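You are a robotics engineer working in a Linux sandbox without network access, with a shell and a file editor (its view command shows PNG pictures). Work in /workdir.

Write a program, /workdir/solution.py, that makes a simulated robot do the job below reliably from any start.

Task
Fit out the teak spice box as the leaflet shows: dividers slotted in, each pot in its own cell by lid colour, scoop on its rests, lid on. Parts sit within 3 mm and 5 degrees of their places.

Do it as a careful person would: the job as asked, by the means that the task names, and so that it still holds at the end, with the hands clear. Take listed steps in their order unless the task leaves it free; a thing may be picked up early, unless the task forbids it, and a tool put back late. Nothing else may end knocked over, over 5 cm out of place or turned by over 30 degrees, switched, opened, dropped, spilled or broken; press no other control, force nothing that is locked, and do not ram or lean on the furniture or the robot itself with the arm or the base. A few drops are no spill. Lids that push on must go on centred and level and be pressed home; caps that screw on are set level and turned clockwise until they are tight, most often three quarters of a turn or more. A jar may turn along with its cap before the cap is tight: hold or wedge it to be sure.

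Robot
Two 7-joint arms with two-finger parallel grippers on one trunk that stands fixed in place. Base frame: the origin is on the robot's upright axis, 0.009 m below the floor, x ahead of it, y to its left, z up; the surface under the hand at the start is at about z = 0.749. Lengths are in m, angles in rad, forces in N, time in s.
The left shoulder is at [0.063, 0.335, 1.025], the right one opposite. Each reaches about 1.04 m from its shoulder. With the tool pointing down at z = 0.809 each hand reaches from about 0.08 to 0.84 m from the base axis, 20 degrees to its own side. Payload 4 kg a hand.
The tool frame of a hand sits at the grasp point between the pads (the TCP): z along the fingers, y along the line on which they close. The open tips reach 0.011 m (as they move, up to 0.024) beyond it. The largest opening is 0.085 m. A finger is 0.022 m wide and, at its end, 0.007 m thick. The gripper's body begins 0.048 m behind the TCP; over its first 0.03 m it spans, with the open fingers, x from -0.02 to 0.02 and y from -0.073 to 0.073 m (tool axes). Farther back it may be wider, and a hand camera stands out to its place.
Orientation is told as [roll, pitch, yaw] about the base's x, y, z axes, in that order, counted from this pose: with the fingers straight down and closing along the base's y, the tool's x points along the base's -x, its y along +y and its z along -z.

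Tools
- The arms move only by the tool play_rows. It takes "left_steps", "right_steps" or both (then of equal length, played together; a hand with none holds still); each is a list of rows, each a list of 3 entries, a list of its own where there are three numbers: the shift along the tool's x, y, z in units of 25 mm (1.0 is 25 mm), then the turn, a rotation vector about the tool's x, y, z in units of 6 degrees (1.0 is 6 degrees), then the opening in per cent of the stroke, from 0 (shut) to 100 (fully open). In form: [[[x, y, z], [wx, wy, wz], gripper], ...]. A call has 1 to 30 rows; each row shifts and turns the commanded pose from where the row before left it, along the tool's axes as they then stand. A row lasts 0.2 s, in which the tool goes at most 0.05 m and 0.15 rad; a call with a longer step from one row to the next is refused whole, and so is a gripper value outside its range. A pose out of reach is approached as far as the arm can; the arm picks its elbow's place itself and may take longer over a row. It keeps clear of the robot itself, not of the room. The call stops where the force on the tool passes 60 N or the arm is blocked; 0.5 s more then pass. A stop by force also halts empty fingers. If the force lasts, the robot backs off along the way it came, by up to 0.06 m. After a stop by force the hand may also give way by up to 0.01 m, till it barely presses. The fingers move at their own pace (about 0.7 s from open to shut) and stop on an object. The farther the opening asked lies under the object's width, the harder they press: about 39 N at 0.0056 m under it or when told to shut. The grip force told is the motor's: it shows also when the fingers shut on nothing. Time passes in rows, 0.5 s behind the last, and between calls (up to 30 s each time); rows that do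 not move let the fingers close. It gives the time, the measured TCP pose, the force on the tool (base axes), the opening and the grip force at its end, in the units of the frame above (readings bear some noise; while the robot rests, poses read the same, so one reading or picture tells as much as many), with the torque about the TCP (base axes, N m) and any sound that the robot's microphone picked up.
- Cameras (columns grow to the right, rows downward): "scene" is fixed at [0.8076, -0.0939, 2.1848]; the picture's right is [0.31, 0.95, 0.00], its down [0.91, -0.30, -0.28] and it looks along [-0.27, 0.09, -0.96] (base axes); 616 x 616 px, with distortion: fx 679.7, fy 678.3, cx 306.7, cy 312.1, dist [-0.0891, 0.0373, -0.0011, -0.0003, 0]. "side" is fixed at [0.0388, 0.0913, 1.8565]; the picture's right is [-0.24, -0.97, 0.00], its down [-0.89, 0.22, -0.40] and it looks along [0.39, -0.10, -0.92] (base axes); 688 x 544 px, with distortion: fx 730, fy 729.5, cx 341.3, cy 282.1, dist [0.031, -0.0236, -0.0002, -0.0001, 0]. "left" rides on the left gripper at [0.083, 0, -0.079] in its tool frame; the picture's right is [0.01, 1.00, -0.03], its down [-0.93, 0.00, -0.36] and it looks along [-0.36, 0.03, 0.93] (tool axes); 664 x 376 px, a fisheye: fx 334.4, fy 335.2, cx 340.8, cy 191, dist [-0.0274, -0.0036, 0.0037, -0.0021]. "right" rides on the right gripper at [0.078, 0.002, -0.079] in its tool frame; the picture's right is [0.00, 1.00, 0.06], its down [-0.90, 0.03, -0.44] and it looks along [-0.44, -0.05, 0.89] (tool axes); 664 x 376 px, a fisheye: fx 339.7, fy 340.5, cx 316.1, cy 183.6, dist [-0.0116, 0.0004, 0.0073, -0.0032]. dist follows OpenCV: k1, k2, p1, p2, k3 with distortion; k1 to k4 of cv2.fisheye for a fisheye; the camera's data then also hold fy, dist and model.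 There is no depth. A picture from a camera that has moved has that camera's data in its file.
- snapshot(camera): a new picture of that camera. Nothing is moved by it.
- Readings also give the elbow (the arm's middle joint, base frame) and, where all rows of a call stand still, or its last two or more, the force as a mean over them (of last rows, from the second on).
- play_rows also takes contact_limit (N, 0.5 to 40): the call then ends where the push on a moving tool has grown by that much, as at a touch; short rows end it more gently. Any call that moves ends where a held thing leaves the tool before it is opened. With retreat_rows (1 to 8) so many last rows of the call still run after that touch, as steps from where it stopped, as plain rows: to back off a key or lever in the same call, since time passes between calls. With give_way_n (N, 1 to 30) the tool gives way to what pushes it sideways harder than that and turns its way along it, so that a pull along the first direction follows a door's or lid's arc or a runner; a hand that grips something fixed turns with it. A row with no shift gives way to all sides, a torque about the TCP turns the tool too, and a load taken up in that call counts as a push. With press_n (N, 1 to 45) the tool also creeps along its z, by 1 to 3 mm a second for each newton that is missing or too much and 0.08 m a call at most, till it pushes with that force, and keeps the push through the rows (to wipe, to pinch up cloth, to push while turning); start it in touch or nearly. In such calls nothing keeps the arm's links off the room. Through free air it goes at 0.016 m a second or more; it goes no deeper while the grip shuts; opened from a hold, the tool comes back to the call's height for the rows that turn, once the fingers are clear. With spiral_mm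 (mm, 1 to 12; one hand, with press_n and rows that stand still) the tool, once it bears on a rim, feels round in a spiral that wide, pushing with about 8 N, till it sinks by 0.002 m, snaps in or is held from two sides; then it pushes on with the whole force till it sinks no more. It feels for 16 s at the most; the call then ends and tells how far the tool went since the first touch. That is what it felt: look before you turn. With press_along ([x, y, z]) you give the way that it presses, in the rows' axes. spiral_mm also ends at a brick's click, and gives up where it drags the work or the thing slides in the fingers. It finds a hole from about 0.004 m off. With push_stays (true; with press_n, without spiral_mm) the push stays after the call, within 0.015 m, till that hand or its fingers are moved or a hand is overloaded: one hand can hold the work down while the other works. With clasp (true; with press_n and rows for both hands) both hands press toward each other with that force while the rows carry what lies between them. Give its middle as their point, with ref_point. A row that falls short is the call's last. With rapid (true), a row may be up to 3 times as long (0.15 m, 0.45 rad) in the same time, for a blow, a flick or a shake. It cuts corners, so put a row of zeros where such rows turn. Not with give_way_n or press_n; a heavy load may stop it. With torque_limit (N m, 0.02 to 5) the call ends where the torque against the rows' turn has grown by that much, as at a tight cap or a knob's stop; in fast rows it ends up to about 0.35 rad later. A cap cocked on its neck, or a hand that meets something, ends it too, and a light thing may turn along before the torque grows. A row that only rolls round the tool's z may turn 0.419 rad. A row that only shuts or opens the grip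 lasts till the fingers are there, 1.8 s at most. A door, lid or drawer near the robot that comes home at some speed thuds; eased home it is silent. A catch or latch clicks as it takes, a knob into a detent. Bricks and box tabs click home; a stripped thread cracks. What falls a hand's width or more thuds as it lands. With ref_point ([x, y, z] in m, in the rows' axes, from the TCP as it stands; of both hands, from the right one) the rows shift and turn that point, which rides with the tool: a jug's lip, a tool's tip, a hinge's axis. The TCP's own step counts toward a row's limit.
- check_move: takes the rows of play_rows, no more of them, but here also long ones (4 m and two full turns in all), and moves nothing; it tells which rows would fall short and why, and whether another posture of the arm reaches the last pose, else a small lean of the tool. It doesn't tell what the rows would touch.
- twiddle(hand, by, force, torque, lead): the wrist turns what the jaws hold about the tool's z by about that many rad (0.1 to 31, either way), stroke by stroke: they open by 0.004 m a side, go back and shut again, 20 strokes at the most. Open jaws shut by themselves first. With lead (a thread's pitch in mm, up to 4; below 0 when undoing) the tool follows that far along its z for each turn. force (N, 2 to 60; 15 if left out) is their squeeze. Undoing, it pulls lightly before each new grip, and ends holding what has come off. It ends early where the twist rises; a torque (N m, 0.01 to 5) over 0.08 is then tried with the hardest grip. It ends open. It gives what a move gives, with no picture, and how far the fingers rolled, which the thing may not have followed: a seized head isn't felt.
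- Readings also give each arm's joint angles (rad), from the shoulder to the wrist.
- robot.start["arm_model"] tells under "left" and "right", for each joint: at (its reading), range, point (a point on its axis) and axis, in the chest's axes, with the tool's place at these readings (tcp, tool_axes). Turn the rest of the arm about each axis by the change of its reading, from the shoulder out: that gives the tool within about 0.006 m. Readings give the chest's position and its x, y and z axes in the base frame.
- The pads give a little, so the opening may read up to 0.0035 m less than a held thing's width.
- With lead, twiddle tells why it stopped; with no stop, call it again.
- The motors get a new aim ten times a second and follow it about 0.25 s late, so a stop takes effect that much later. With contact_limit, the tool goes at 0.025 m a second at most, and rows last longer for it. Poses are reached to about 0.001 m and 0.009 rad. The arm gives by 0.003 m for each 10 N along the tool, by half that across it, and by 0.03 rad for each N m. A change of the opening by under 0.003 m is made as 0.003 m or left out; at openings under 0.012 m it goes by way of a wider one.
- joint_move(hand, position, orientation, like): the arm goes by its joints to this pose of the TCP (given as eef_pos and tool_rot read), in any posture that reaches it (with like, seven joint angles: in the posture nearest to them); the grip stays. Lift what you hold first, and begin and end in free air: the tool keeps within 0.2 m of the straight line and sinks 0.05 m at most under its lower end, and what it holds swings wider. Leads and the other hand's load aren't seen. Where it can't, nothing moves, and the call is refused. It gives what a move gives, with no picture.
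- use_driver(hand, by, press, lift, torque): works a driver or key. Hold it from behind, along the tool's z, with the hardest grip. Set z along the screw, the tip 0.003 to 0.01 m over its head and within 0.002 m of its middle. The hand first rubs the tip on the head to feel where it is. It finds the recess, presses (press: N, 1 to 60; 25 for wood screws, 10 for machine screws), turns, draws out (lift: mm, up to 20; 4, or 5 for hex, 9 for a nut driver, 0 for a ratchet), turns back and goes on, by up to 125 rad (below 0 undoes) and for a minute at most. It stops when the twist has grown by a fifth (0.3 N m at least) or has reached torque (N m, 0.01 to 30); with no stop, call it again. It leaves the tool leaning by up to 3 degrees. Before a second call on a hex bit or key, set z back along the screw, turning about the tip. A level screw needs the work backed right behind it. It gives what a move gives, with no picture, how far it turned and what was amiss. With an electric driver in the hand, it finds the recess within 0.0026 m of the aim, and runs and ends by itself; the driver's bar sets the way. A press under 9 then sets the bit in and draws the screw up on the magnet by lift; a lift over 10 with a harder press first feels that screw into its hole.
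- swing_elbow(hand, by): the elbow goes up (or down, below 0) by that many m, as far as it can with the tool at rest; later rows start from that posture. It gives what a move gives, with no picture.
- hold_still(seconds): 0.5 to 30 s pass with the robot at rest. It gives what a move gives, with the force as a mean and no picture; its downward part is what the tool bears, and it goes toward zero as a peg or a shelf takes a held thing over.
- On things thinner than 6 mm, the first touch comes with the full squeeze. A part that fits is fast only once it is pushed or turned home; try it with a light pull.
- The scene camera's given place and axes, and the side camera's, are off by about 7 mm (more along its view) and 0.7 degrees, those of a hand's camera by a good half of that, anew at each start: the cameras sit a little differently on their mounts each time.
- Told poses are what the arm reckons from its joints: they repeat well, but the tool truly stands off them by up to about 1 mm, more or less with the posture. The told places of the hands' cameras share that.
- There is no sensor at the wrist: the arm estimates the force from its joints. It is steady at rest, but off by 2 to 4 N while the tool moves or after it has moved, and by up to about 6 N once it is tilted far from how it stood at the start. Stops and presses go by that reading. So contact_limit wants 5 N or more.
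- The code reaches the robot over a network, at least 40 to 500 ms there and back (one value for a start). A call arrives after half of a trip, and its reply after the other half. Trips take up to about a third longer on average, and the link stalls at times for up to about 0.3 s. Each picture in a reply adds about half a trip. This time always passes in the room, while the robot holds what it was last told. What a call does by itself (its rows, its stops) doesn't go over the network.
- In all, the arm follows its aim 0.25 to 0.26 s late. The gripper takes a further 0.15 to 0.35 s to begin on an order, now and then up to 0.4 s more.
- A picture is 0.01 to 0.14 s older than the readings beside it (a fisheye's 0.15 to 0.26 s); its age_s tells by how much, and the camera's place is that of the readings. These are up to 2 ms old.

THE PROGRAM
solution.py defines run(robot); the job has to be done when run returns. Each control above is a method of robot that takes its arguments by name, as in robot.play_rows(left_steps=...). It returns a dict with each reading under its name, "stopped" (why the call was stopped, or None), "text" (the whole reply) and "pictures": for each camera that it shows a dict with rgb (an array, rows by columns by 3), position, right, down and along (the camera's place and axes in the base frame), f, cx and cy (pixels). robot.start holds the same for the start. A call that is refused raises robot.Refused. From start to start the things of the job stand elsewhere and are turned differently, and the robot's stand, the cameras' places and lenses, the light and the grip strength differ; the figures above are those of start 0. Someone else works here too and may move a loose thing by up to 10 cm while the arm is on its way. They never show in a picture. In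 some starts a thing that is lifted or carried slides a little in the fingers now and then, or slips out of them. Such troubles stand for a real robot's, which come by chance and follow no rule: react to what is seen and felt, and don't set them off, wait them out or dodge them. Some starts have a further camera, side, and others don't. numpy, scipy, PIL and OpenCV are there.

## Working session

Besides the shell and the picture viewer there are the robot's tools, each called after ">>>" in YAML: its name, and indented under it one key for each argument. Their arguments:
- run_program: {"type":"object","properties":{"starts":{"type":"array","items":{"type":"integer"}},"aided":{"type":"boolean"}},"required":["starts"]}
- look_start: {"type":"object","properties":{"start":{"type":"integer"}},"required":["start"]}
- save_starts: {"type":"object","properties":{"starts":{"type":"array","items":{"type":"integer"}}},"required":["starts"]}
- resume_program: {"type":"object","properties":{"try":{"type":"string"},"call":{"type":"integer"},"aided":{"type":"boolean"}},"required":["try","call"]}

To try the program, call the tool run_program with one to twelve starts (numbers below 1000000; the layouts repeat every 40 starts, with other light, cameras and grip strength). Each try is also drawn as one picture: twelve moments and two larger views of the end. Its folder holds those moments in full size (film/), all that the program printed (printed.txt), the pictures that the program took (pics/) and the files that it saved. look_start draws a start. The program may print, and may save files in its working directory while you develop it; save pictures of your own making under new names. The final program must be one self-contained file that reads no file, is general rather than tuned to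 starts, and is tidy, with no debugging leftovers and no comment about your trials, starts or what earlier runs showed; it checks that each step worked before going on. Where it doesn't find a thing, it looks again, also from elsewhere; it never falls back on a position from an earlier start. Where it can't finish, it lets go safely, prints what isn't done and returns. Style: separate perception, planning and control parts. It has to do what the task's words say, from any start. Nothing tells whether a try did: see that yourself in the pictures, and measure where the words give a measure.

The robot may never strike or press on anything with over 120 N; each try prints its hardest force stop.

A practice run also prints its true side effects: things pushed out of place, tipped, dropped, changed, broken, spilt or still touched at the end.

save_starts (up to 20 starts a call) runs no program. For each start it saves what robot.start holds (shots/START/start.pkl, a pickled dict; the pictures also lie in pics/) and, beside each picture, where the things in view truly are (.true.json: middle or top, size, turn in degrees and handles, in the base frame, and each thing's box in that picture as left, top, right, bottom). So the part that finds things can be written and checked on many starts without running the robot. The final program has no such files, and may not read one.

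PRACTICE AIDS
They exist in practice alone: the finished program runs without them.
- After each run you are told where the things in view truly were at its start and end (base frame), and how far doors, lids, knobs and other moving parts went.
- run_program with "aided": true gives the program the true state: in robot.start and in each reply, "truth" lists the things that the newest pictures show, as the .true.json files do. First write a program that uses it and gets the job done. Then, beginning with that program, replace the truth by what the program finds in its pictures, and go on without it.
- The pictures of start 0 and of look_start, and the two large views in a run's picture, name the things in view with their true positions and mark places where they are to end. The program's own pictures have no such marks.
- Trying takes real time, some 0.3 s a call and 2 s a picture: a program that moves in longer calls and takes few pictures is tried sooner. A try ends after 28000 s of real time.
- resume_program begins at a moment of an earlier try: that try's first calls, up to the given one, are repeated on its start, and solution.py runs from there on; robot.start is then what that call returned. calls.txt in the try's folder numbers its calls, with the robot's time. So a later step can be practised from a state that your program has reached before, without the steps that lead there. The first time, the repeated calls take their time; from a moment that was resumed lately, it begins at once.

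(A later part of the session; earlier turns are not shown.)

```bash
cd /workdir && cat src/e_scene.py src/i_look.py
```

```text
# ======================================================================================
# Perception: the things on the table
# ======================================================================================

TABLE_GUESS = 0.742
SURE = {BOX: 0.48, POT: 0.48, SHORT: 0.6, LONG: 0.6, SCOOP: 0.48, LID: 0.5, LEAFLET: 0.65}     # least support


@dataclass
class Rests:
    """Ways in which a part may lie: any of the heights over the table (mm) with any of the rolls and pitches."""
    heights: tuple
    rolls: tuple = (0,)
    pitches: tuple = (0,)

    def poses(self, part, table):
        for height, roll, pitch in itertools.product(self.heights, self.rolls, self.pitches):
            laid = replace(part, frame=turned(pitch * DEG * EX) @ turned(roll * DEG * EY))
            yield replace(part, frame=raised(laid.frame, table + height * MM - laid.lowest()))


@dataclass
class Search:
    """How a shape is sought."""
    rests: list
    turns: np.ndarray       # about the upright, in degrees
    play: tuple             # what is left to the fit: shift (mm), turn and tilt (degrees)
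    tries: int              # how many guesses are fitted
    least: float            # the merit that a find needs
    sides: tuple = (0,)     # rolls that look alike from afar


LAID_OUT = {
    POT: Search([Rests([10])], np.zeros(1), ((2, 2, 3), 4, 6), 4, 0.56),
    SCOOP: Search([Rests([6, 13])], np.arange(0, 360, 2), ((2, 5, 2), 1, (2, 10)), 6, 0.5),
    LID: Search([Rests([8])], np.arange(-45, 45, 3), (2.5, 1, 0.8), 4, 0.52),
    **dict.fromkeys(DIVIDERS, Search([Rests([8])], np.arange(-45, 45, 1.2), ((2, 5, 2), 1, (1, 2)), 4, 0.62))}
FALLEN = {
    POT: Search([Rests((1, 10, 20, 30, 41, 53, 66), (0, 25, 48, 70, 90, 110, 132, 155, 180))],
                np.arange(0, 360, 10), ((2.5, 2.5, 4), 5, 8), 44, 0.56, (0, 180)),
    SCOOP: Search([Rests(range(-2, 76, 8), (0,), range(-24, 25, 8))],
                  np.arange(0, 360, 4), ((2, 5, 3), 2, (3, 10)), 19, 0.52),
    LID: Search([Rests((0, 8, 18, 29, 40), (-5, 0, 5), range(-15, 16, 5))],
                np.arange(-45, 45, 2.5), ((3, 3, 4), 1, 2), 12, 0.55),
    **dict.fromkeys(DIVIDERS, Search(
        [Rests((0, 8, 16, 28, 40), range(0, 180, 30)), Rests((2, 10, 22, 40), (0, 90), (-9, -4, 4, 9)),
         Rests((2, 10), (60, 90, 120), (-19, -14, 14, 19)), Rests((22, 50, 64), (90,))],
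        np.arange(-90, 90, 2.5), ((2.5, 6, 4), 1.2, (2, 10)), 30, 0.6, (0, 180)))}
APART = {POT: 0.025, LID: 0.05, SCOOP: (0.008, 0.03), SHORT: (0.005, 0.06), LONG: (0.005, 0.06)}


def resting_play(thing, shift, turn, tilt):
    """The freedom of a thing that lies on something, in level axes through its middle or a standing pot's top."""
    pivot = thing.core()[-1] if thing.shape is POT and is_standing(thing) else thing.middle
    level = pose(pivot, rotation(heading(np.cross(thing.frame[:3, 1], EZ)) * EZ))
    return Play([thing], shift, (*np.broadcast_to(tilt, 2), turn), pivot=inverse(thing.frame) @ level)


def is_standing(part):
    return lean(part.frame) < 25 * DEG


def find_box(views, centre, half):
    """The box as the best of the views shows it, its size still rough; or None."""
    found = []
    for view in views:
        chart = Chart([view], centre, half, 3 * MM)
        guesses = [next(chart.sweep(Thing(BOX, pose(TABLE_GUESS * EZ), scale), np.arange(-36, 37, 3) * DEG, 1, 0.03))
                   for scale in np.arange(0.82, 1.08, 0.035)]
        score, box = max(guesses, key=lambda guess: guess[0])
        if fit([box], [view], [Play([box], (4, 4, 2), (0, 0, 1.5), 0.02)]).support(box) > SURE[BOX]:
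            found.append((score, box))
    return max(found, key=lambda guess: guess[0])[1] if found else None


def calibrate(box, views):
    """Fits the box and its size together with how each camera really sits. Gives the cameras' corrections, or None."""
    mounts = {camera: Play([view for view in views if view.camera == camera], (4, 4, 15), 0.5)
              for camera in sorted({view.camera for view in views})}
    plays = [Play([box], 15, (0.02, 0.02, 3), 0.05), *mounts.values()]
    for view in views:
        told = view.frame
        fit([box], [view], [Play([view], (7, 7, 12), 0.5)], reach=round(8 / length(view.eye - box.middle)))
        plays.append(Play([view], 0.3, 0.05))
        plays[-1].used[:6] = difference(inverse(told) @ view.frame, pose()) / plays[-1].spread[:6]
    for _ in range(2):
        match = fit([box], views, plays, reach=3)
    strays = [length(play.used) for play in plays[1 + len(mounts):]]
    if min(match.support(box, view) for view in views) < 0.8 * SURE[BOX] or max(strays) > 8:
        return None
    return {camera: nudged(pose(), play.used * play.spread) for camera, play in mounts.items()}


def name_colours(colours):
    """Gives each colour a lid colour of its own. Also tells how far the worst one is off."""
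    colours, known = np.array(colours), np.array(list(LID_COLOURS.values()), float)
    if len(colours) > 8:
        colours = (colours - colours.mean(0)) / colours.std(0) * known.std(0) + known.mean(0)
    gaps = colours[:, None] - known
    costs = length(gaps - 0.6 * gaps.mean(-1, keepdims=True))
    rows, columns = linear_sum_assignment(costs ** 2)
    return [list(LID_COLOURS)[column] for column in columns], costs[rows, columns].max()


def colour_at(points, views, others=Solids()):
    """The colour that the views mostly show at the points, or None. Brighter views may hold glare and count less."""
    seen = [(view, view.sees(points, others)) for view in views if len(points)]
    enough = max([6] + [mask.sum() for _, mask in seen]) / 2
    found = [np.median(view.colours(view.pixels(points[mask])), 0) for view, mask in seen if mask.sum() > enough]
    return np.mean(sorted(found, key=min)[:(len(found) + 1) // 2], 0) if found else None


def is_another(pot, colour):
    """Whether the colour seen on its lid shows that this is not the pot it was taken for."""
    return colour is not None and is_standing(pot) and shade_gap(colour, pot.colour) > 55


def spread_out(things, distance):
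    """The things, less those within the distance of an earlier one."""
    kept = []
    for thing in things:
        if all(length((thing.middle - other.middle)[:2]) > distance for other in kept):
            kept.append(thing)
    return kept


class Scene:
    """What is known of the box, the leaflet and the parts."""

    def __init__(self, box):
        self.box, self.leaflet, self.parts, self.places = box, None, [], []
        self.left_edge = box.middle[1] + 0.67
        self.lost = []          # pots that were known and are missing now
        self.homes = []         # the parts as they were laid out
        self.bumps = Solids()   # where the fingers met something unknown

    @property
    def table(self):
        return self.box.frame[2, 3]

    def others(self, thing=None):
        return [other for other in (self.box, self.leaflet, *self.parts) if other not in (None, thing)]

    def tall_things(self):
        """The leaflet, and the wall that runs along the table's left edge."""
        edge = max([self.left_edge] + [part.middle[1] + 0.024 for part in self.parts])
        wall = Solids([block((-2000, 2000), (0, 100), (0, 2000))]).placed(pose(edge * EY))
        return wall + solids_of(filter(None, [self.leaflet]))

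    def fixtures(self):
        """All that the fingers have to keep clear of besides the box and the parts."""
        holders = [HOLDERS[home.shape].placed(home.frame, home.scale) for home in self.homes
                   if home.shape in HOLDERS and is_standing(home)]
        return sum(holders, self.tall_things() + self.bumps)

    def free_level(self):
        """A height that is clear of the filled box and of all parts."""
        tops = [part.solids().skin()[:, 2].max() + 0.006 for part in self.parts]
        return max(tops + [self.table + (FLOOR + POT_HEIGHT) * self.box.scale * MM + 0.012])

    def part_at(self, place):
        return next((part for part in self.parts if place.has(part, self.box)), None)

    def empty_places(self):
        return [place for place in self.places if not self.part_at(place)]

    def loose(self):
        seated = [self.part_at(place) for place in self.places]
        return [part for part in self.parts if part not in seated]

    def of_shape(self, shape):
        return [part for part in self.parts if part.shape is shape]

    def missing(self):
        return {shape: count - len(self.of_shape(shape)) for shape, count in KIT.items()
                if count > len(self.of_shape(shape))}

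    def is_in_box(self, part):
        return bool((np.abs(carry(inverse(self.box.frame), part.middle)[:2]) < 0.122 * self.box.scale).all())

    def is_on_rests(self, part):
        """Whether this is the scoop and lies on its rests, though perhaps rolled or shifted along them."""
        core = carry(inverse(self.box.frame), part.core()) / (self.box.scale * MM)
        off_line = length(core[:, ::2] - [TROUGH_X, SCOOP_AXIS_Z]).max()
        return part.shape is SCOOP and off_line < 5 and core[0, 1] < core[-1, 1]

    def move_box(self, frame, held=None):
        """Takes the box to be at the frame, with all that lies in it."""
        for part in self.parts:
            if part is not held and self.is_in_box(part):
                part.frame = frame @ inverse(self.box.frame) @ part.frame
        self.box.frame = frame

    def box_with_dividers(self):
        """The box as one thing with the top edges of its dividers."""
        edges, solids = [BOX.edges], BOX.solids
        for place in (place for place in self.places if place.shape in DIVIDERS):
            frame = twins(pose(np.multiply(place.position, MM)), place.shape)[0]
            tops = place.shape.edges[place.shape.edges[:, 2] > (DIVIDER_HEIGHT - 1) * MM]
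            edges.append(np.c_[carry(frame, tops[:, :3]), tops[:, 3:] @ frame[:3, :3].T])
            solids += place.shape.solids.placed(frame)
        return replace(self.box, shape=replace(BOX, edges=np.vstack(edges), solids=solids))

    def find_leaflet(self, views):
        chart = Chart(views, self.box.middle + 0.25 * EX, (0.3, 0.48), 3 * MM)
        standing = Thing(LEAFLET, pose((self.table + 5 * MM) * EZ, rotation(-60 * DEG * EY)), 1.0)
        for _, leaflet in chart.sweep(standing, np.arange(-36, 37, 2) * DEG, 4, (0.015, 0.03)):
            if fit([leaflet], views, [Play([leaflet], 6, 2, 0.005)], reach=16).support(leaflet) > SURE[LEAFLET]:
                self.leaflet = leaflet
                return True
        return False

    def read_leaflet(self, view):
        """The lid colours of the filled box in the leaflet: rows from the back, each from the right; or None."""
        lids = [np.array([146.4, -74.0, 0]) + np.array([[-12.41, 1.86], [1.86, 13.92], [0, 0]]) @ cell
                for cell in itertools.product(range(3), range(4))]
        spots = [self.leaflet.points(lid + ring(1.5, 0, 8)[:, :3] / MM) for lid in lids]
        if not view.sees(np.vstack(spots)).all():
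            return None
        names, worst = name_colours([colour_at(spot, [view]) for spot in spots])
        return names if worst < 50 else None

    def track(self, thing, views, shift=(2.5, 2.5, 0.5)):
        """Brings a resting thing's pose up to date. Tells whether it is there; None if the views don't show."""
        trial, others = replace(thing), self.others(thing)
        tilt = {POT: 1.5, SHORT: (0.3, 1.5), LONG: (0.3, 1.5), SCOOP: (1, 5), LID: 0.3, BOX: 0.02}[thing.shape]
        if thing.shape is POT:
            fit([trial], views, [resting_play(trial, shift, 1.0, 2.0)], others, reach=16)
            if lean(trial.frame) < 2.5 * DEG:
                trial.frame, tilt = pose(trial.middle - POT_HEIGHT / 2 * trial.scale * MM * EZ), 0.05
        trials = [trial.rolled(roll * DEG) for roll in ((0, 12, -12, 28, -28) if thing.shape is SCOOP else (0,))]
        match, trial = max(((fit([one], views, [resting_play(one, shift, 1.0, tilt)], others, reach=16), one)
                            for one in trials), key=lambda found: found[0].support(found[1]))
        if len(match.found(trial)) < 12:
            return None
        may_be_swapped = thing.shape is POT and not self.is_in_box(thing)
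        colour = colour_at(trial.swatch(), views, solids_of(others)) if may_be_swapped else None
        if match.support(trial) < 0.9 * SURE[thing.shape] or is_another(thing, colour):
            return False
        if thing is self.box:
            self.move_box(trial.frame)
        thing.frame = trial.frame
        return True

    def seek_box(self, views, held=None):
        chart = Chart(views, self.box.middle, 0.34, 3 * MM)
        for _, box in chart.sweep(self.box, np.arange(-45, 46, 3) * DEG, 3, 0.03):
            before = self.box.frame
            if fit([box], views, [Play([box], (4, 4, 0.3), (0, 0, 1.5))]).support(box) > 0.6 * SURE[BOX]:
                self.move_box(box.frame, held)
                if self.track(self.box, views, (2.5, 2.5, 0.2)):
                    return True
                self.move_box(before, held)
        return False

    def review(self, views, centre, radius):
        """Brings the box and the loose parts round the centre up to date. Tells whether the box was seen."""
        box_seen = self.track(self.box, views, (2.5, 2.5, 0.2))
        if box_seen is False:
            box_seen = self.seek_box(views)
        for part in self.loose():
            if length((part.middle - centre)[:2]) < radius and self.track(part, views) is False:
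                self.lose(part)
        return bool(box_seen)

    def lose(self, part):
        self.parts.remove(part)
        if part.shape is POT:
            self.lost.append(part)

    def seek(self, shapes, chart, searches):
        """Adds the missing parts of the shapes that the chart shows."""
        for shape in filter(self.missing().get, shapes):
            for merit, part in self.finds(shape, chart, searches[shape]):
                if shape in self.missing() and merit > searches[shape].least and not self.clashes(part):
                    self._add(part, chart.views)

    def leads(self, shape, chart):
        """What on the chart deserves a closer look for a missing part of the shape."""
        search = FALLEN[shape]
        likely = [part for merit, part in self.finds(shape, chart, search) if merit > search.least - 0.08]
        return spread_out(likely, 0.05)[:self.missing()[shape] + 1]

    def finds(self, shape, chart, search):
        """What on the chart may be a missing part of the shape, the likeliest first: a list of (merit, part)."""
        known, wanted, tried, found = solids_of(self.others()), self.missing()[shape], [], []
        for _, part in sorted(self._guesses(chart, shape, search), key=lambda guess: -guess[0]):
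            alike = sum(length(part.middle - middle) < 20 * MM and abs(lean(part.frame) - angle) < 15 * DEG
                        for middle, angle in tried)
            if len(tried) < wanted + search.tries and alike < 3 and not self.clashes(part, known):
                tried.append((part.middle, lean(part.frame)))
                found += [self._examine(part.rolled(roll * DEG), chart.views, search, known) for roll in search.sides]
        found.sort(key=lambda item: -item[0])
        rolls = {POT: (0,), LID: (0,), SCOOP: range(0, 360, 24)}.get(shape, (0, 20, -20))
        for (_, part), roll in itertools.product(found[:wanted + search.tries // 10], rolls):
            found.append(self._examine(part.rolled(roll * DEG), chart.views, search, known))
        return sorted(found, key=lambda item: -item[0])

    def _palette(self, shape):
        """The colours that a missing part of the shape may have, as far as they are known."""
        lost = [tuple(old.colour) for old in self.lost]
        return {LID: (), POT: tuple(lost) if len(lost) == self.missing().get(POT) else ()}.get(shape, (LIGHT_WOOD,))

    def _guesses(self, chart, shape, search):
        for rests in search.rests:
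            for part in rests.poses(Thing(shape, pose(), self.box.scale), self.table):
                turns = [0] if shape is POT and math.sin(lean(part.frame)) < 0.1 else search.turns * DEG
                yield from chart.sweep(part, turns, KIT[shape] + 5, APART[shape], self._palette(shape))

    def _examine(self, part, views, search, known):
        """Fits a guess, and gives its support less what speaks against it."""
        match = fit([part], views, [resting_play(part, *search.play)], self.others(), 12)
        colour, palette = colour_at(part.swatch(), views, known), self._palette(part.shape)
        strange = 0.0 if not palette else 0.6 if colour is None else 1 - likeness(colour, palette)
        expected = {SHORT: 160, LONG: 160, SCOOP: 60 * len(views)}.get(part.shape, 80)
        hidden = max(0.0, 1 - len(match.found(part)) / expected)
        sunk = part.lowest() < self.table - 3 * MM
        part.info = (round(match.support(part), 2), len(match.found(part)), round(float(strange), 1))
        return match.support(part) - 0.12 * strange - 0.4 * hidden - 0.2 * sunk + 0.02 * is_standing(part), part

    def clashes(self, part, known=None):
        known = known or solids_of(self.others())
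        least = 12 * MM if part.shape is POT else 1.5 * MM
        return (known.near(part.middle, 0.15).distance(part.core()) < least).mean() > 0.35

    def _add(self, part, views):
        self.parts.append(part)
        if part.shape is not POT:
            return
        colour = colour_at(part.swatch(), views, solids_of(self.others()))
        part.colour = np.full(3, 128.0) if colour is None else colour
        if len(self.of_shape(POT) + self.lost) > KIT[POT]:
            old = min(self.lost,
                      key=lambda old: 5 * shade_gap(part.colour, old.colour) + length(part.colour - old.colour))
            self.lost.remove(old)
            if not is_another(replace(old, frame=part.frame), colour):
                part.colour = old.colour
        pots = self.of_shape(POT) + self.lost
        for pot, name in zip(pots, name_colours([pot.colour for pot in pots])[0]):
            pot.label = name


# ======================================================================================
# Control: looking
# ======================================================================================

# Looks as (distance, yaw, pitch); those at a mat also tell how far ahead of its middle they aim.
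CALIBRATION_LOOKS = ((0.31, 125, -15), (0.21, 85, 20), (0.36, 30, 30), (0.22, -15, 0), (0.30, -65, -10))
LEAFLET_LOOKS = (("right", 0.34, -150, -20), ("right", 0.38, -120, -10), ("left", 0.36, 110, -10))
MAT_LOOKS = ((-0.03, 0.35, -45, 15), (0.05, 0.35, 0, 12), (-0.11, 0.35, 15, 20), (-0.02, 0.35, 70, 14))
WIDE_LOOKS = ((0.38, -120, 4), (0.38, -40, 4), (0.38, 40, 4), (0.38, 120, 4))
CLOSE_RANGE = {POT: 0.21, SHORT: 0.21, LONG: 0.23, SCOOP: 0.21, LID: 0.32}
MATS = {"right": (LID, SHORT), "left": (POT, LONG, SCOOP)}
SEARCH_AREAS = ((-0.03, 0), (-0.05, 0.3), (-0.05, -0.3), (0.05, 0.56), (0.3, 0.42), (0.05, -0.56), (0.3, -0.42))


class Mishap(Exception):
    """A step did not go as planned."""


class Lookout:
    """Takes the pictures, and keeps the scene up to date from them."""

    def __init__(self, robot, hands):
        self.robot, self.hands, self.scene = robot, hands, None
        self.variety = itertools.cycle((0, 22, -22))

    def snap(self, hand):
        picture = self.robot.snapshot(camera=hand.side)["pictures"][hand.side]
        blockers = hand.fingers() + hand.partner.fingers() + hand.partner.arm()
        return View(picture, hand.side, blockers, hand.correction)

    @staticmethod
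    def aim(hand, target, distance, yaw, pitch):
        """The frame for a look. The yaw (degrees) tells how far the camera stands from ahead toward its arm's side."""
        axes = pointing_down((hand.sign * yaw - 180) * DEG, pitch * DEG)
        return looking(hand.reach, hand.mount, target, distance, axes, hand.obstacles)

    def look(self, hand, *aim):
        hand.go_empty(self.aim(hand, *aim))
        return self.snap(hand)

    def look_round(self, target, looks, hand=None, turn=0):
        """Views from several sides, their yaws counted from the arm's own bearing."""
        hand = hand or self.hands["left" if target[1] > self.scene.box.middle[1] - 0.05 else "right"]
        hand.partner.park()
        turn += hand.sign * hand.reach.bearing(target) / DEG
        return [self.look(hand, target, distance, turn + yaw, pitch) for distance, yaw, pitch in looks]

    def look_closely(self, hand, part, yaw):
        """A look before a grasp with that yaw. A long part is seen broadside instead, so that both its ends show."""
        if part.shape in (SHORT, LONG, SCOOP):
            easiest = hand.reach.bearing(part.middle) - math.pi
            yaw = easiest + math.remainder(heading(part.frame[:3, 1]) + math.pi / 2 - easiest, math.pi)
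        return self.look(hand, part.middle, CLOSE_RANGE[part.shape], hand.sign * (yaw / DEG + 180), 8)

    def watch(self, worker, frame, load):
        """Stands the other hand where it sees the load that the worker holds at that frame."""
        hand, skeleton = worker.partner, worker.reach.skeleton(frame)
        if worker.is_gripping:
            skeleton = np.vstack([skeleton, worker.skeleton()])
        post = watch_post(hand.reach, hand.mount, hand.frame, load, frame, skeleton, solids_of(self.scene.others()))
        if not hand.is_at(post, 0.03):
            hand.go_empty(post)

    def warn_hands(self):
        """Tells the hands what they have to keep above and clear of."""
        for hand in self.hands.values():
            hand.level, hand.obstacles = self.scene.free_level(), self.scene.tall_things()

    def beside_box(self, ahead, left):
        return self.scene.box.middle + [ahead, left, 0.02]

    def get_bearings(self):
        """Finds the box and calibrates both cameras on it."""
        middle = np.array([0.55, 0.0, TABLE_GUESS + 0.03])
        for attempt in range(3):
            posts = {hand: self.aim(hand, middle + [0.04 * attempt, 0.13 * hand.sign, 0], 0.45, 60, 12)
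                     for hand in self.hands.values()}
            for hand, post in posts.items():
                hand.unwind(post)
                hand.grip(STROKE)
            views = [self.snap(hand) for hand in posts]
            box = find_box(views, middle, 0.42)
            if box is None:
                continue
            self.scene = Scene(box)
            self.warn_hands()
            for hand in reversed(posts):
                hand.reach.fence_by(box)
                views += self.look_round(self.beside_box(0, 0), CALIBRATION_LOOKS, hand)
            corrections = calibrate(box, views)
            if corrections:
                for side, correction in corrections.items():
                    self.hands[side].correction = correction
                self.scene.find_leaflet(views)
                return
        raise Mishap("the box was not found")

    def read_leaflet(self):
        for side, *aim in LEAFLET_LOOKS:
            hand, leaflet = self.hands[side], self.scene.leaflet
            self.warn_hands()
            hand.partner.park()
            target = leaflet.points((130, -30, 0)) if leaflet else self.beside_box(0.25, 0) + 0.09 * EZ
            view = self.look(hand, target, *aim)
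            colours = self.scene.find_leaflet([view]) and self.scene.read_leaflet(view)
            if colours:
                return colours
        raise Mishap("the leaflet could not be read")

    def survey_mats(self):
        scene = self.scene
        centres = {side: self.beside_box(-0.05, 0.31 * hand.sign) for side, hand in self.hands.items()}
        for side, shapes in MATS.items():
            hand = self.hands[side]
            self.warn_hands()
            hand.partner.park()
            views = [self.look(hand, centres[side] + ahead * EX, *aim) for ahead, *aim in MAT_LOOKS]
            scene.review(views, centres[side], 0.22)
            scene.seek(shapes, Chart(views, centres[side], (0.33, 0.3), 1.5 * MM), LAID_OUT)
        for side, shapes in MATS.items():
            if scene.missing().keys() & shapes:
                self.survey(centres[side], 0)
        scene.homes = [replace(part) for part in scene.parts]

    def inspect(self, point, shape, turn=0):
        """Looks closely from three sides at a spot where a missing part of the shape may lie."""
        views = self.look_round(point, [(CLOSE_RANGE[shape] + 0.025, yaw, 0) for yaw in (110, 0, -110)], turn=turn)
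        half = length(shape.core[:, :3]).max() + (0.12 if shape is LID else 0.06)
        self.scene.review(views, point, 0.1)
        self.scene.seek([shape], Chart(views, point, half, 2 * MM), FALLEN)
        self.warn_hands()

    def survey(self, centre, turn, hints=()):
        """Looks over an area and follows up what may be a missing part. Tells whether the box was seen."""
        scene, centre = self.scene, np.r_[centre[:2], self.scene.table + 0.03]
        views = self.look_round(centre, WIDE_LOOKS, turn=turn)
        box_seen = scene.review(views, centre, 0.24)
        chart = Chart(views, centre, 0.3, 3 * MM)
        for shape in scene.missing():
            leads = scene.leads(shape, chart) + [hint for hint in hints if hint.shape is shape]
            for lead in spread_out(leads, 0.05):
                if shape in scene.missing():
                    self.inspect(lead.middle, shape, turn)
        return box_seen

    def search(self, place, gone):
        """Surveys round a part that has gone, then the whole table until there is a part for the place."""
        scene, turn = self.scene, next(self.variety)
        if gone and self.survey(gone.middle, turn, [gone]) and not scene.missing():
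            return
        for area in SEARCH_AREAS:
            self.survey(self.beside_box(*area), turn)
            if scene.part_at(place) or any(map(place.suits, scene.loose())):
                return

    def check_pots(self):
        """Looks whether every pot is still in its cell."""
        views = self.look_round(self.beside_box(0, 0), WIDE_LOOKS[1:3])
        if not self.scene.review(views, self.scene.box.middle, 0.0):
            raise Mishap("the box is not seen where it was")
        for pot in self.scene.of_shape(POT):
            frame = pot.frame
            if self.scene.track(pot, views) is False:
                self.scene.lose(pot)
            pot.frame = frame
        if POT in self.scene.missing():
            raise Mishap("a pot is not seen in its cell")
```

```bash
cd /workdir && cat src/g_plan.py src/h_hand.py
```

```text
# ======================================================================================
# Planning: places and grasps
# ======================================================================================

HANDOVER_COST = 3.0
HANDOVER_GAP = 8 * MM       # between the part and each open finger
HANDOVER_RUN = 0.1          # of the straight way by which a hand comes and goes
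ROUND_ABOUT = {POT: EZ, SCOOP: EY}


@dataclass(eq=False)
class Place:
    """Where a part belongs in the box, and how far above that it starts to enter (mm at scale 1)."""
    shape: Shape
    position: tuple
    entry: float
    title: str
    label: str = ""
    drop: float = 0.0       # how far above it the fingers have to let go

    def frame(self, box):
        return pose(box.points(self.position), box.frame[:3, :3])

    def hover(self, scale):
        """How far above it a part is held while it is lined up."""
        return (POT_HEIGHT if self.shape is POT else self.entry) * scale * MM + 0.012

    def suits(self, part):
        return part.shape is self.shape and part.label == self.label

    def has(self, part, box):
        """Whether the part sits here."""
        if not self.suits(part):
            return False
        if self.shape is SCOOP:
            home, aside, turn = replace(part, frame=self.frame(box)), 2.5, 3.5
        else:       # once these are down in their places, walls hold them closer than pictures tell
            home, aside, turn = replace(part, frame=nearest_twin(self.frame(box), part)), 4, 8
        change = difference(part.frame, home.frame)
        corners = self.shape.edges[:, :3] / MM
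        rise = np.abs(part.points(corners) - home.points(corners))[:, 2].max()
        return length(change[:2]) < aside * MM and rise < 6 * MM and length(change[3:]) < turn * DEG


def places(colours):
    """The leaflet's steps in their order."""
    shorts = [Place(SHORT, (GRID_X, y, FLOOR), RIM - FLOOR, f"{name} short divider")
              for name, y in (("right", -PITCH), ("middle", 0), ("left", PITCH))]
    longs = [Place(LONG, (GRID_X + x, 0, FLOOR), RIM - FLOOR, f"{name} long divider")
             for name, x in (("back", PITCH / 2), ("front", -PITCH / 2))]
    pots = [Place(POT, (GRID_X + (1 - row) * PITCH, (column - 1.5) * PITCH, FLOOR), RIM - FLOOR, f"{name} pot", name)
            for (row, column), name in zip(itertools.product(range(3), range(4)), colours)]
    return shorts + longs + pots + [Place(SCOOP, (TROUGH_X, 0, SCOOP_AXIS_Z), 8, "scoop", drop=5 * MM),
                                    Place(LID, (0, 0, LEDGE), RIM - LEDGE, "lid")]


def twins(frame, shape):
    """The poses in which a part of the shape goes into a place. The scoop can be turned upright once it is there."""
    turns = {POT: range(0, 360, 15), SHORT: (90, 270), SCOOP: range(0, 360, 10)}.get(shape, (0, 180))
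    return [frame @ turned(turn * DEG * ROUND_ABOUT.get(shape, EZ)) for turn in turns]


def nearest_twin(frame, part):
    if part.shape in ROUND_ABOUT:
        axes, axis = part.frame[:3, :3], ROUND_ABOUT[part.shape]
        return pose(frame[:3, 3], rotation(swing(axes @ axis, frame[:3, :3] @ axis)) @ axes)
    return min(twins(frame, part.shape), key=lambda twin: separation(twin, part.frame)[1])


@dataclass
class Grip:
    """A spot on a part for the finger tips (mm at scale 1). The hand comes down its z and closes along its y."""
    cost: float
    spot: np.ndarray
    width: float
    most_tilt: int
    spins: tuple = (0, 180)


def grips(shape):
    if shape is LID:
        return [Grip(0, pose((KNOB_TOP - 21) * EZ), 2 * KNOB_RADIUS, 30, range(0, 360, 30))]
    if shape is POT:
        side, ends = turned(90 * DEG * EY), turned(90 * DEG * EY) @ turned(90 * DEG * EZ)
        return [Grip(0, pose((POT_HEIGHT - 16) * EZ), 2 * CAP_RADIUS, 50, (0,)),
                Grip(0, pose((-12, 0, 17)) @ side, 2 * POT_RADIUS, 30),
                Grip(0, pose(22 * EZ) @ turned(math.pi * EY), 2 * POT_RADIUS, 40, (0,)),
                Grip(3, pose((-10, 0, POT_HEIGHT / 2)) @ ends, POT_HEIGHT, 0)]

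    def across(height, along, roll, depth):
        return pose((0, along, height)) @ turned(roll * DEG * EY) @ pose(-depth * EZ) @ turned(90 * DEG * EZ)

    if shape is SCOOP:
        return [Grip(abs(along + 5) / 20 + abs(roll) / 40 + spin / 90,
                     across(0, along, roll, 4.5), 2 * HANDLE_RADIUS, 20, (spin,))
                for along, roll, spin in itertools.product((-5, 3, -20, 54), range(-180, 180, 10), (0, 180))]
    alongs = (0, 10, -10, 18, -18, 21, -21, 31, -31, 48, -48)
    by_faces = [Grip((along / 22) ** 2 + (2 - depth) / 12, across(15, along, roll, depth), 2 * DIVIDER_HALF, 40)
                for along, roll, depth in itertools.product(alongs, (0, 180), (2, -3, -6))]
    by_edges = [Grip((along / 30) ** 2 + (5 - depth) / 2, across(15, along, roll, depth), DIVIDER_HEIGHT, 0)
                for along, roll, depth in itertools.product(alongs, (90, 270), (5, 2.5, 1.5))]
    return by_faces + by_edges


@dataclass
class Hold:
    """The tool's frame in a part's, and the part's width between the fingers."""
    cost: float
    frame: np.ndarray
    width: float


@functools.cache
def holds(shape, scale):
    """All ways to hold a part of the shape, the best first."""
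    found = []
    for grip in grips(shape):
        spot, width = pose(grip.spot[:3, 3] * scale * MM, grip.spot[:3, :3]), grip.width * scale * MM
        for spin, tilt in itertools.product(grip.spins, range(-grip.most_tilt, grip.most_tilt + 1, 10)):
            axes = pointing_down(spin * DEG, tilt * DEG)
            tips = 8 * MM * abs(math.sin(tilt * DEG)) * EZ + 6 * MM * axes[:, 2] * [1, 1, 0]
            frame = spot @ pose(tips - tip_reach(width) * axes[:, 2], axes)
            found.append(Hold(grip.cost + (tilt / 35) ** 2, frame, width))
    return sorted(found, key=lambda hold: hold.cost)


@functools.cache
def finger_skin(opening):
    return finger_solids(opening).skin()


def backed_off(frame, distance):
    """The tool's frame drawn back as nearly upward as the planes of its pads allow."""
    return pose(distance * unit(EZ - frame[2, 1] * frame[:3, 1])) @ frame


@dataclass
class Stance:
    """A frame of one hand's tool at a part, with the gap that each finger leaves to it when open."""
    cost: float
    side: str = ""
    hold: Hold = None
    frame: np.ndarray = None
    gap: float = 0.0


@dataclass
class Transfer:
    """A part's way from where it lies to a goal. If it changes hands, the meeting is its frame at that moment."""
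    cost: float
    part: Thing = None
    take: Stance = None
    put: Stance = None
    meeting: np.ndarray = None


class GraspPlanner:
    """Chooses how one hand takes a part and puts it down, by the arm's ease and the room round the fingers."""

    GAPS = np.array([12, 9, 6, 4, 2.5]) * MM
    LIFT = 0.09
    WRIST = WRIST_SOLIDS.skin()

    def __init__(self, scene, part, side, reach):
        self.part, self.side, self.reach = part, side, reach
        self.obstacles = solids_of(scene.others(part)) + scene.fixtures()
        on_table = part.lowest() < scene.table + 4 * MM and part.middle[2] < scene.table + 13 * MM
        self.ground = scene.table + (0 if on_table else MAT) + (1.5 * MM if part.shape is SCOOP else 0)
        self.holds = holds(part.shape, part.scale)

    def improve(self, best, goals, surcharge):
        """A transfer by this hand to one of the goals that costs less than the best so far, or else that one."""
        for hold in self.holds:
            cost = hold.cost + surcharge
            if cost >= best.cost:
                break
            put = self.put(hold, goals, best.cost - cost)
            if put.frame is None:
                continue
            take = self.take(hold, best.cost - cost - put.cost, put.frame)
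            if cost + take.cost + put.cost < best.cost:
                best = Transfer(cost + take.cost + put.cost, self.part, take, put)
        return best

    def put(self, hold, goals, limit=math.inf):
        frames = np.reshape(goals, (-1, 4, 4)) @ hold.frame
        if self.part.shape is SCOOP:        # only upright pads get close enough to its rests
            frames = frames[np.abs(frames[:, 2, 1]) < 0.05]
        return self._best_stance(hold, [(0, frame) for frame in frames], limit, 3.5 * MM, None)

    def take(self, hold, limit=math.inf, onward=None):
        """The best stance for a hold. A leaning divider may be taken askew, as the fingers set it right."""
        part = self.part
        starts = twins(part.frame, POT) if part.shape is POT else [part.frame]
        options = [(0, start @ hold.frame) for start in starts]
        if part.shape in DIVIDERS and abs(part.frame[2, 0] * part.frame[2, 2]) > 0.05:
            square = options[0][1]
            tips = pose(carry(square, (tip_reach(hold.width) - 0.004) * EZ))
            options += [((skew / 14) ** 2, tips @ turned(skew * DEG * part.frame[:3, 1]) @ inverse(tips) @ square)
                        for skew in (-28, -19, -10, 10, 19, 28)]
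        return self._best_stance(hold, options, limit, 6 * MM, onward)

    def _best_stance(self, hold, options, limit, wanted_room, onward):
        best = Stance(math.inf)
        efforts = [(skew + self._effort(frame, onward), skew, frame) for skew, frame in options]
        for effort, skew, frame in sorted(efforts, key=lambda item: item[0]):
            if not effort < min(best.cost, limit):
                break
            obstacles = self.obstacles + self.part.solids() if skew else self.obstacles
            room, gap = self._room(frame, hold.width, wanted_room, obstacles)
            cost = effort + 8 * max(0.0, 1 - room / wanted_room) ** 2 if room > -MM else math.inf
            if cost < best.cost:
                best = Stance(cost, self.side, hold, frame, gap)
        return best

    def _effort(self, frame, onward):
        if frame[2, 2] > -0.45:
            return math.inf
        reach, yaw = self.reach, self.reach.split(frame)[0]
        roll = yaw - reach.bearing(reach.wrist(frame)) + math.pi
        spin = 0.0 if onward is None else yaw - reach.split(onward)[0]
        strain = max(reach.strain(frame), reach.strain(raised(frame, self.LIFT)))
        toward_partner = max(0.0, reach.sign * frame[1, 2])
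        return 2 * strain + 0.1 * roll ** 2 + 0.04 * spin ** 2 + (1 + frame[2, 2]) + 2 * toward_partner

    def _room(self, frame, width, wanted, obstacles):
        """The least room on either side of the fingers, with the gap that makes it largest."""
        best, wrist = (-math.inf, 0.0), carry(frame, self.WRIST)
        around = min(obstacles.near(frame[:3, 3], 0.2).distance(wrist).min(),
                     wrist[:, 2].min() - self.ground - 0.015) / 2
        close = obstacles.near(frame[:3, 3], 0.08)
        sinking = tip_reach(width) * frame[2, 2]
        for gap in self.GAPS[(self.GAPS <= 2 * wanted) & (width + 2 * self.GAPS < STROKE)]:
            skin = carry(frame, finger_skin(width + 2 * gap))
            lowest = skin[:, 2].min() + sinking - tip_reach(width + 2 * gap) * frame[2, 2]
            if best[0] < min(gap, wanted, around) and lowest > self.ground - 0.6 * MM:
                best = max(best, (min(gap, around, close.distance(skin).min()), gap))
        return best


def hands_fit(first, second):
    """Whether two hands can share a part with these holds, and each draw back from it."""
    relative = inverse(first.frame) @ second.frame
    bodies = np.array([(0, 0, -0.065), (0, 0, -0.12), (0.075, 0, -0.09)])
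    if gap_between(bodies, carry(relative, bodies)) < 0.1:
        return False
    solids = WRIST_SOLIDS + finger_solids(first.width + 2 * HANDOVER_GAP)
    fingers, wrist = carry(relative, finger_skin(second.width + 2 * HANDOVER_GAP)), carry(relative, GraspPlanner.WRIST)
    shifts = [0 * EZ, 0.02 * EZ, 0.04 * EZ, -0.02 * relative[:3, 2], -0.04 * relative[:3, 2]]
    return all(solids.distance(fingers + shift).min() > 0.008 and solids.distance(wrist + shift).min() > 0.014
               for shift in shifts)


def best_meeting(planners, stances, level):
    """Where above the level a part is passed between the hands most easily: (cost, the part's frame)."""
    part, tools = planners[0].part, [stance.hold.frame for stance in stances]
    across = unit(sum(planner.reach.sign * tool[:3, 2] for planner, tool in zip(planners, tools)))
    centred = turned(swing(across + 1e-6, -EY)) @ pose(-(tools[0] + tools[1])[:3, 3] / 2)
    skin = np.vstack([part.shape.solids.skin() * part.scale] + [carry(tool, OPEN_HAND) for tool in tools])
    best = (math.inf, None)
    for spin, yaw, roll in itertools.product(range(0, 360, 15), (0, -25, 25), (0, -20, 20)):
        frame = pose(0.44 * EX) @ turned(np.array([roll, 0, yaw]) * DEG) @ turned(spin * DEG * EY) @ centred
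        frame = raised(frame, level - carry(frame, skin)[:, 2].min())
        if all((frame @ tool)[2, 2] < 0.1 for tool in tools):
            cost = sum(planner.reach.strain(frame @ tool @ pose(back * EZ)) + (frame @ tool)[2, 2] / 2 + 0.5
                       for planner, tool in zip(planners, tools) for back in (0, -HANDOVER_RUN))
            best = min(best, (cost + (abs(yaw) + abs(roll)) / 100, frame), key=lambda option: option[0])
    return best


def improve_by_handover(best, giver, taker, goals, level):
    """A transfer in which the part changes hands in the air, if that costs less than the best so far."""
    takes = [stance for stance in map(giver.take, giver.holds) if stance.hold]
    puts = [stance for stance in (taker.put(hold, goals) for hold in taker.holds if takes) if stance.hold]
    if giver.part.shape is POT:
        puts = [replace(put, hold=replace(put.hold, frame=turned(spin * DEG * EZ) @ put.hold.frame))
                for put in puts for spin in range(0, 360, 90)]
    pairs = sorted(((HANDOVER_COST + take.cost + take.hold.cost + put.cost + put.hold.cost, take, put)
                    for take, put in itertools.product(takes, puts)), key=lambda pair: pair[0])
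    fitting = (pair for pair in pairs if pair[0] < best.cost and hands_fit(pair[1].hold, pair[2].hold))
    for cost, take, put in itertools.islice(fitting, 24):
        strain, meeting = best_meeting((giver, taker), (take, put), level)
        if cost + strain < best.cost:
            best = Transfer(cost + strain, giver.part, take, put, meeting)
    return best


def plan_transfer(scene, reaches, parts, goals):
    """The easiest way to bring one of the parts to one of the goals, or None."""
    planners = [[GraspPlanner(scene, part, side, reach) for side, reach in reaches.items()] for part in parts]
    crossings = [(1.2 * (planner.reach.sign * (planner.part.middle - scene.box.middle)[1] < 0), planner)
                 for planner in itertools.chain(*planners)]
    best = Transfer(math.inf)
    for crossing, planner in sorted(crossings, key=lambda item: item[0]):
        best = planner.improve(best, goals, crossing)
    for pair in planners:
        is_settled = best.cost <= HANDOVER_COST or (best.part and is_standing(best.part))
        if pair[0].part.shape in (POT, *DIVIDERS) and not is_settled:
            for giver, taker in itertools.permutations(pair):
                best = improve_by_handover(best, giver, taker, goals, scene.table + 0.12)
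    return best if best.part else None


def plan_touch(scene, reaches, parts, goals):
    """A transfer that stays where it is: the easiest upright hold on a part that lies about at a goal."""
    planners = [GraspPlanner(scene, part, side, reach) for part in parts for side, reach in reaches.items()]
    best = Transfer(math.inf)
    for planner in planners:
        for hold in planner.holds:
            stance = planner.put(hold, goals[:1], best.cost)
            cost = stance.cost + hold.cost + 10 * abs(hold.frame[2, 0])
            if cost < best.cost:
                best = Transfer(cost, planner.part, stance, stance)
    return best if best.part else None


def parts_for(scene, place):
    """The parts to choose from next. What lies in the way to the place comes first, then what has fallen on the box."""
    seat = twins(place.frame(scene.box), place.shape)[0]
    way = solids_of(Thing(place.shape, raised(seat, height), scene.box.scale) for height in (0, 0.025, 0.05))
    suitable = [part for part in scene.loose() if place.suits(part)]
    strangers = [part for part in scene.loose()
                 if part not in suitable and way.distance(part.solids().skin()).min() < 0]
    return strangers[:1] or [part for part in suitable if scene.is_in_box(part)] or suitable


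def spare_places(scene, part):
    """Free places where such parts were laid out: the part's poses standing there, then lying there as it does now."""
    others = solids_of(scene.others())
    free = [home for home in scene.homes if home.shape is part.shape and lean(home.frame) < 3 * DEG
            and others.distance(home.solids().skin()).min() > 0]
    standing = [twin for home in free for twin in twins(home.frame, part.shape)]
    foot = np.r_[part.middle[:2], part.lowest()]
    lying = [pose([*home.middle[:2], home.lowest()], rotation(turn * DEG * EZ)) @ pose(-foot) @ part.frame
             for home in free for turn in range(0, 360, 30) if part.shape is POT]
    return standing, lying


def refuge_for(scene, transfer, reach):
    """A frame at which the hand that puts the part could set it down instead."""
    put = transfer.put
    spare = GraspPlanner(scene, transfer.part, put.side, reach).put(put.hold, spare_places(scene, transfer.part)[0])
    return (spare if spare.hold else put).frame


# ======================================================================================
# Control: one hand
# ======================================================================================

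class Hand:
    """Moves one arm by tool frames, and keeps its readings and its camera's calibration."""

    def __init__(self, robot, side, readings):
        self.robot, self.side, self.readings = robot, side, readings
        self.reach = Reach(robot.start, side)
        self.sign = self.reach.sign
        self.mount = inverse(self.frame) @ camera_frame(robot.start["pictures"][side])
        self.correction = pose()
        self.partner = None
        self.level, self.obstacles = 0.0, Solids()      # what long moves keep above and clear of
        self.opening = min(self.width, STROKE)

    @property
    def frame(self):
        return pose(self.readings[self.side + "_eef_pos"], tool_axes(self.readings[self.side + "_tool_rot"]))

    @property
    def width(self):
        return self.readings[self.side + "_width"]

    @property
    def elbow(self):
        return np.array(self.readings[self.side + "_elbow"])

    @property
    def is_gripping(self):
        return self.opening < self.width - 0.003

    def holds(self, width):
        return self.opening < width and -0.0039 < self.width - width < 0.003

    def skeleton(self):
        return self.reach.skeleton(self.frame, self.elbow)

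    def fingers(self):
        return finger_solids(self.width).placed(self.frame)

    def arm(self):
        """The gripper's body, the wrist and the forearm."""
        elbow, wrist = self.elbow, self.reach.wrist(self.frame)
        forearm = drum(50, 0, length(wrist - elbow) / MM, pose(elbow, rotation(swing(EZ, wrist - elbow))))
        return WRIST_SOLIDS.placed(self.frame) + Solids([forearm])

    def play(self, frames, **options):
        """Goes through the frames, a row each. Returns why the robot stopped early, or None."""
        rows, before = [], self.frame
        for frame in frames:
            step = inverse(before) @ frame
            shift, turn = step[:3, 3], rotation_vector(step)
            parts = max(1, math.ceil(length(shift) / 0.049), math.ceil(length(turn) / 0.148))
            rows += [[(rotation(-turn * part / parts) @ shift / parts / 0.025).tolist(),
                      (turn / parts / (6 * DEG)).tolist(), 100 * self.opening / STROKE] for part in range(parts)]
            before = frame
        for first in range(0, len(rows), 30):
            try:
                reply = self.robot.play_rows(**{self.side + "_steps": rows[first:first + 30]}, **options)
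            except self.robot.Refused as refusal:
                return str(refusal)
            self.readings.update(reply)
            if reply["stopped"]:
                return reply["stopped"]
        return None

    def move(self, *goals, step=0.045, rest=0, **options):
        frames = [self.frame]
        for goal in goals:
            frames += self.reach.path(frames[-1], goal, step)
        return self.play(frames[1:] + frames[-1:] * rest, **options)

    def grip(self, opening):
        self.opening = float(np.clip(opening, 0, STROKE))
        self.play([self.frame] * 2)

    def squeeze(self, width):
        self.grip(width - 0.008)

    def unwind(self, goal):
        """Goes by the joints to a frame in free air, with the elbow where it belongs and the wrist in mid range."""
        angles = Rotation.from_matrix(goal[:3, :3] @ FINGERS_DOWN).as_euler("xyz")
        try:
            self.readings.update(self.robot.joint_move(hand=self.side, position=goal[:3, 3].tolist(),
                                                       orientation=angles.tolist(),
                                                       like=self.reach.joints(goal).tolist()))
        except self.robot.Refused:
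            self.move(goal)

    def easy_stretch(self, frames):
        return self.reach.easy_stretch(np.array(self.readings[self.side + "_joint angles"]), frames)

    def is_at(self, frame, tolerance=0.008):
        shift, turn = separation(self.frame, frame)
        return shift < tolerance and turn < 5 * tolerance

    def faces(self, point):
        local = carry(inverse(self.frame @ self.mount), point)
        return length(local) < 0.55 and unit(local)[2] > math.cos(14 * DEG)

    def fly(self, goal, load=np.zeros((0, 3)), step=0.045, right_of_way=True):
        """Goes over everything, with the points of its load, to the goal or as low over it as that height allows."""
        skin = np.vstack([OPEN_HAND, finger_solids(self.width).skin()[::5], load])
        first, last = self.reach.clear_way(self.frame, goal, skin, self.level, self.obstacles)
        frames = self.reach.path(first, last, step)
        if len(load) and self.easy_stretch(frames) < len(frames):
            first, last = raised(first, 0.04), raised(last, 0.04)
        stopped = None if self.is_at(first, 0.004) else self.move(first, step=0.03)
        return stopped or self.travel(last, step, right_of_way)

    def travel(self, goal, step, right_of_way):
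        """A long move through free air. The other hand makes way, and the elbow is brought back as it drifts."""
        frames = self.reach.path(self.frame, goal, step)
        swept = np.vstack([self.reach.skeleton(frame) for frame in frames[::-2]])
        if right_of_way and not self.partner.is_gripping and gap_between(swept, self.partner.skeleton()) < 0.16:
            self.partner.park()
        for _ in range(5):
            easy = self.easy_stretch(frames)
            if easy == len(frames):
                break
            stopped = self.move(frames[easy - 1], step=step) if easy > 2 else None
            if stopped:
                return stopped
            self.unwind(next((frame for frame in frames[easy:] if self.reach.spare(frame).min() > 0.06), goal))
            frames = self.reach.path(self.frame, goal, step)
        return self.play(frames + frames[-1:] * 2)

    def go_empty(self, goal, right_of_way=True):
        self.opening = STROKE
        if not self.is_at(goal):
            self.fly(goal, right_of_way=right_of_way)
        if not self.is_at(goal) and self.is_at(at_height(goal, self.frame[2, 3]), 0.02):
            self.move(goal, rest=2)
        if not self.is_at(goal, 0.02):
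            self.unwind(goal)

    def park(self):
        self.go_empty(self.reach.parked(), right_of_way=False)
```

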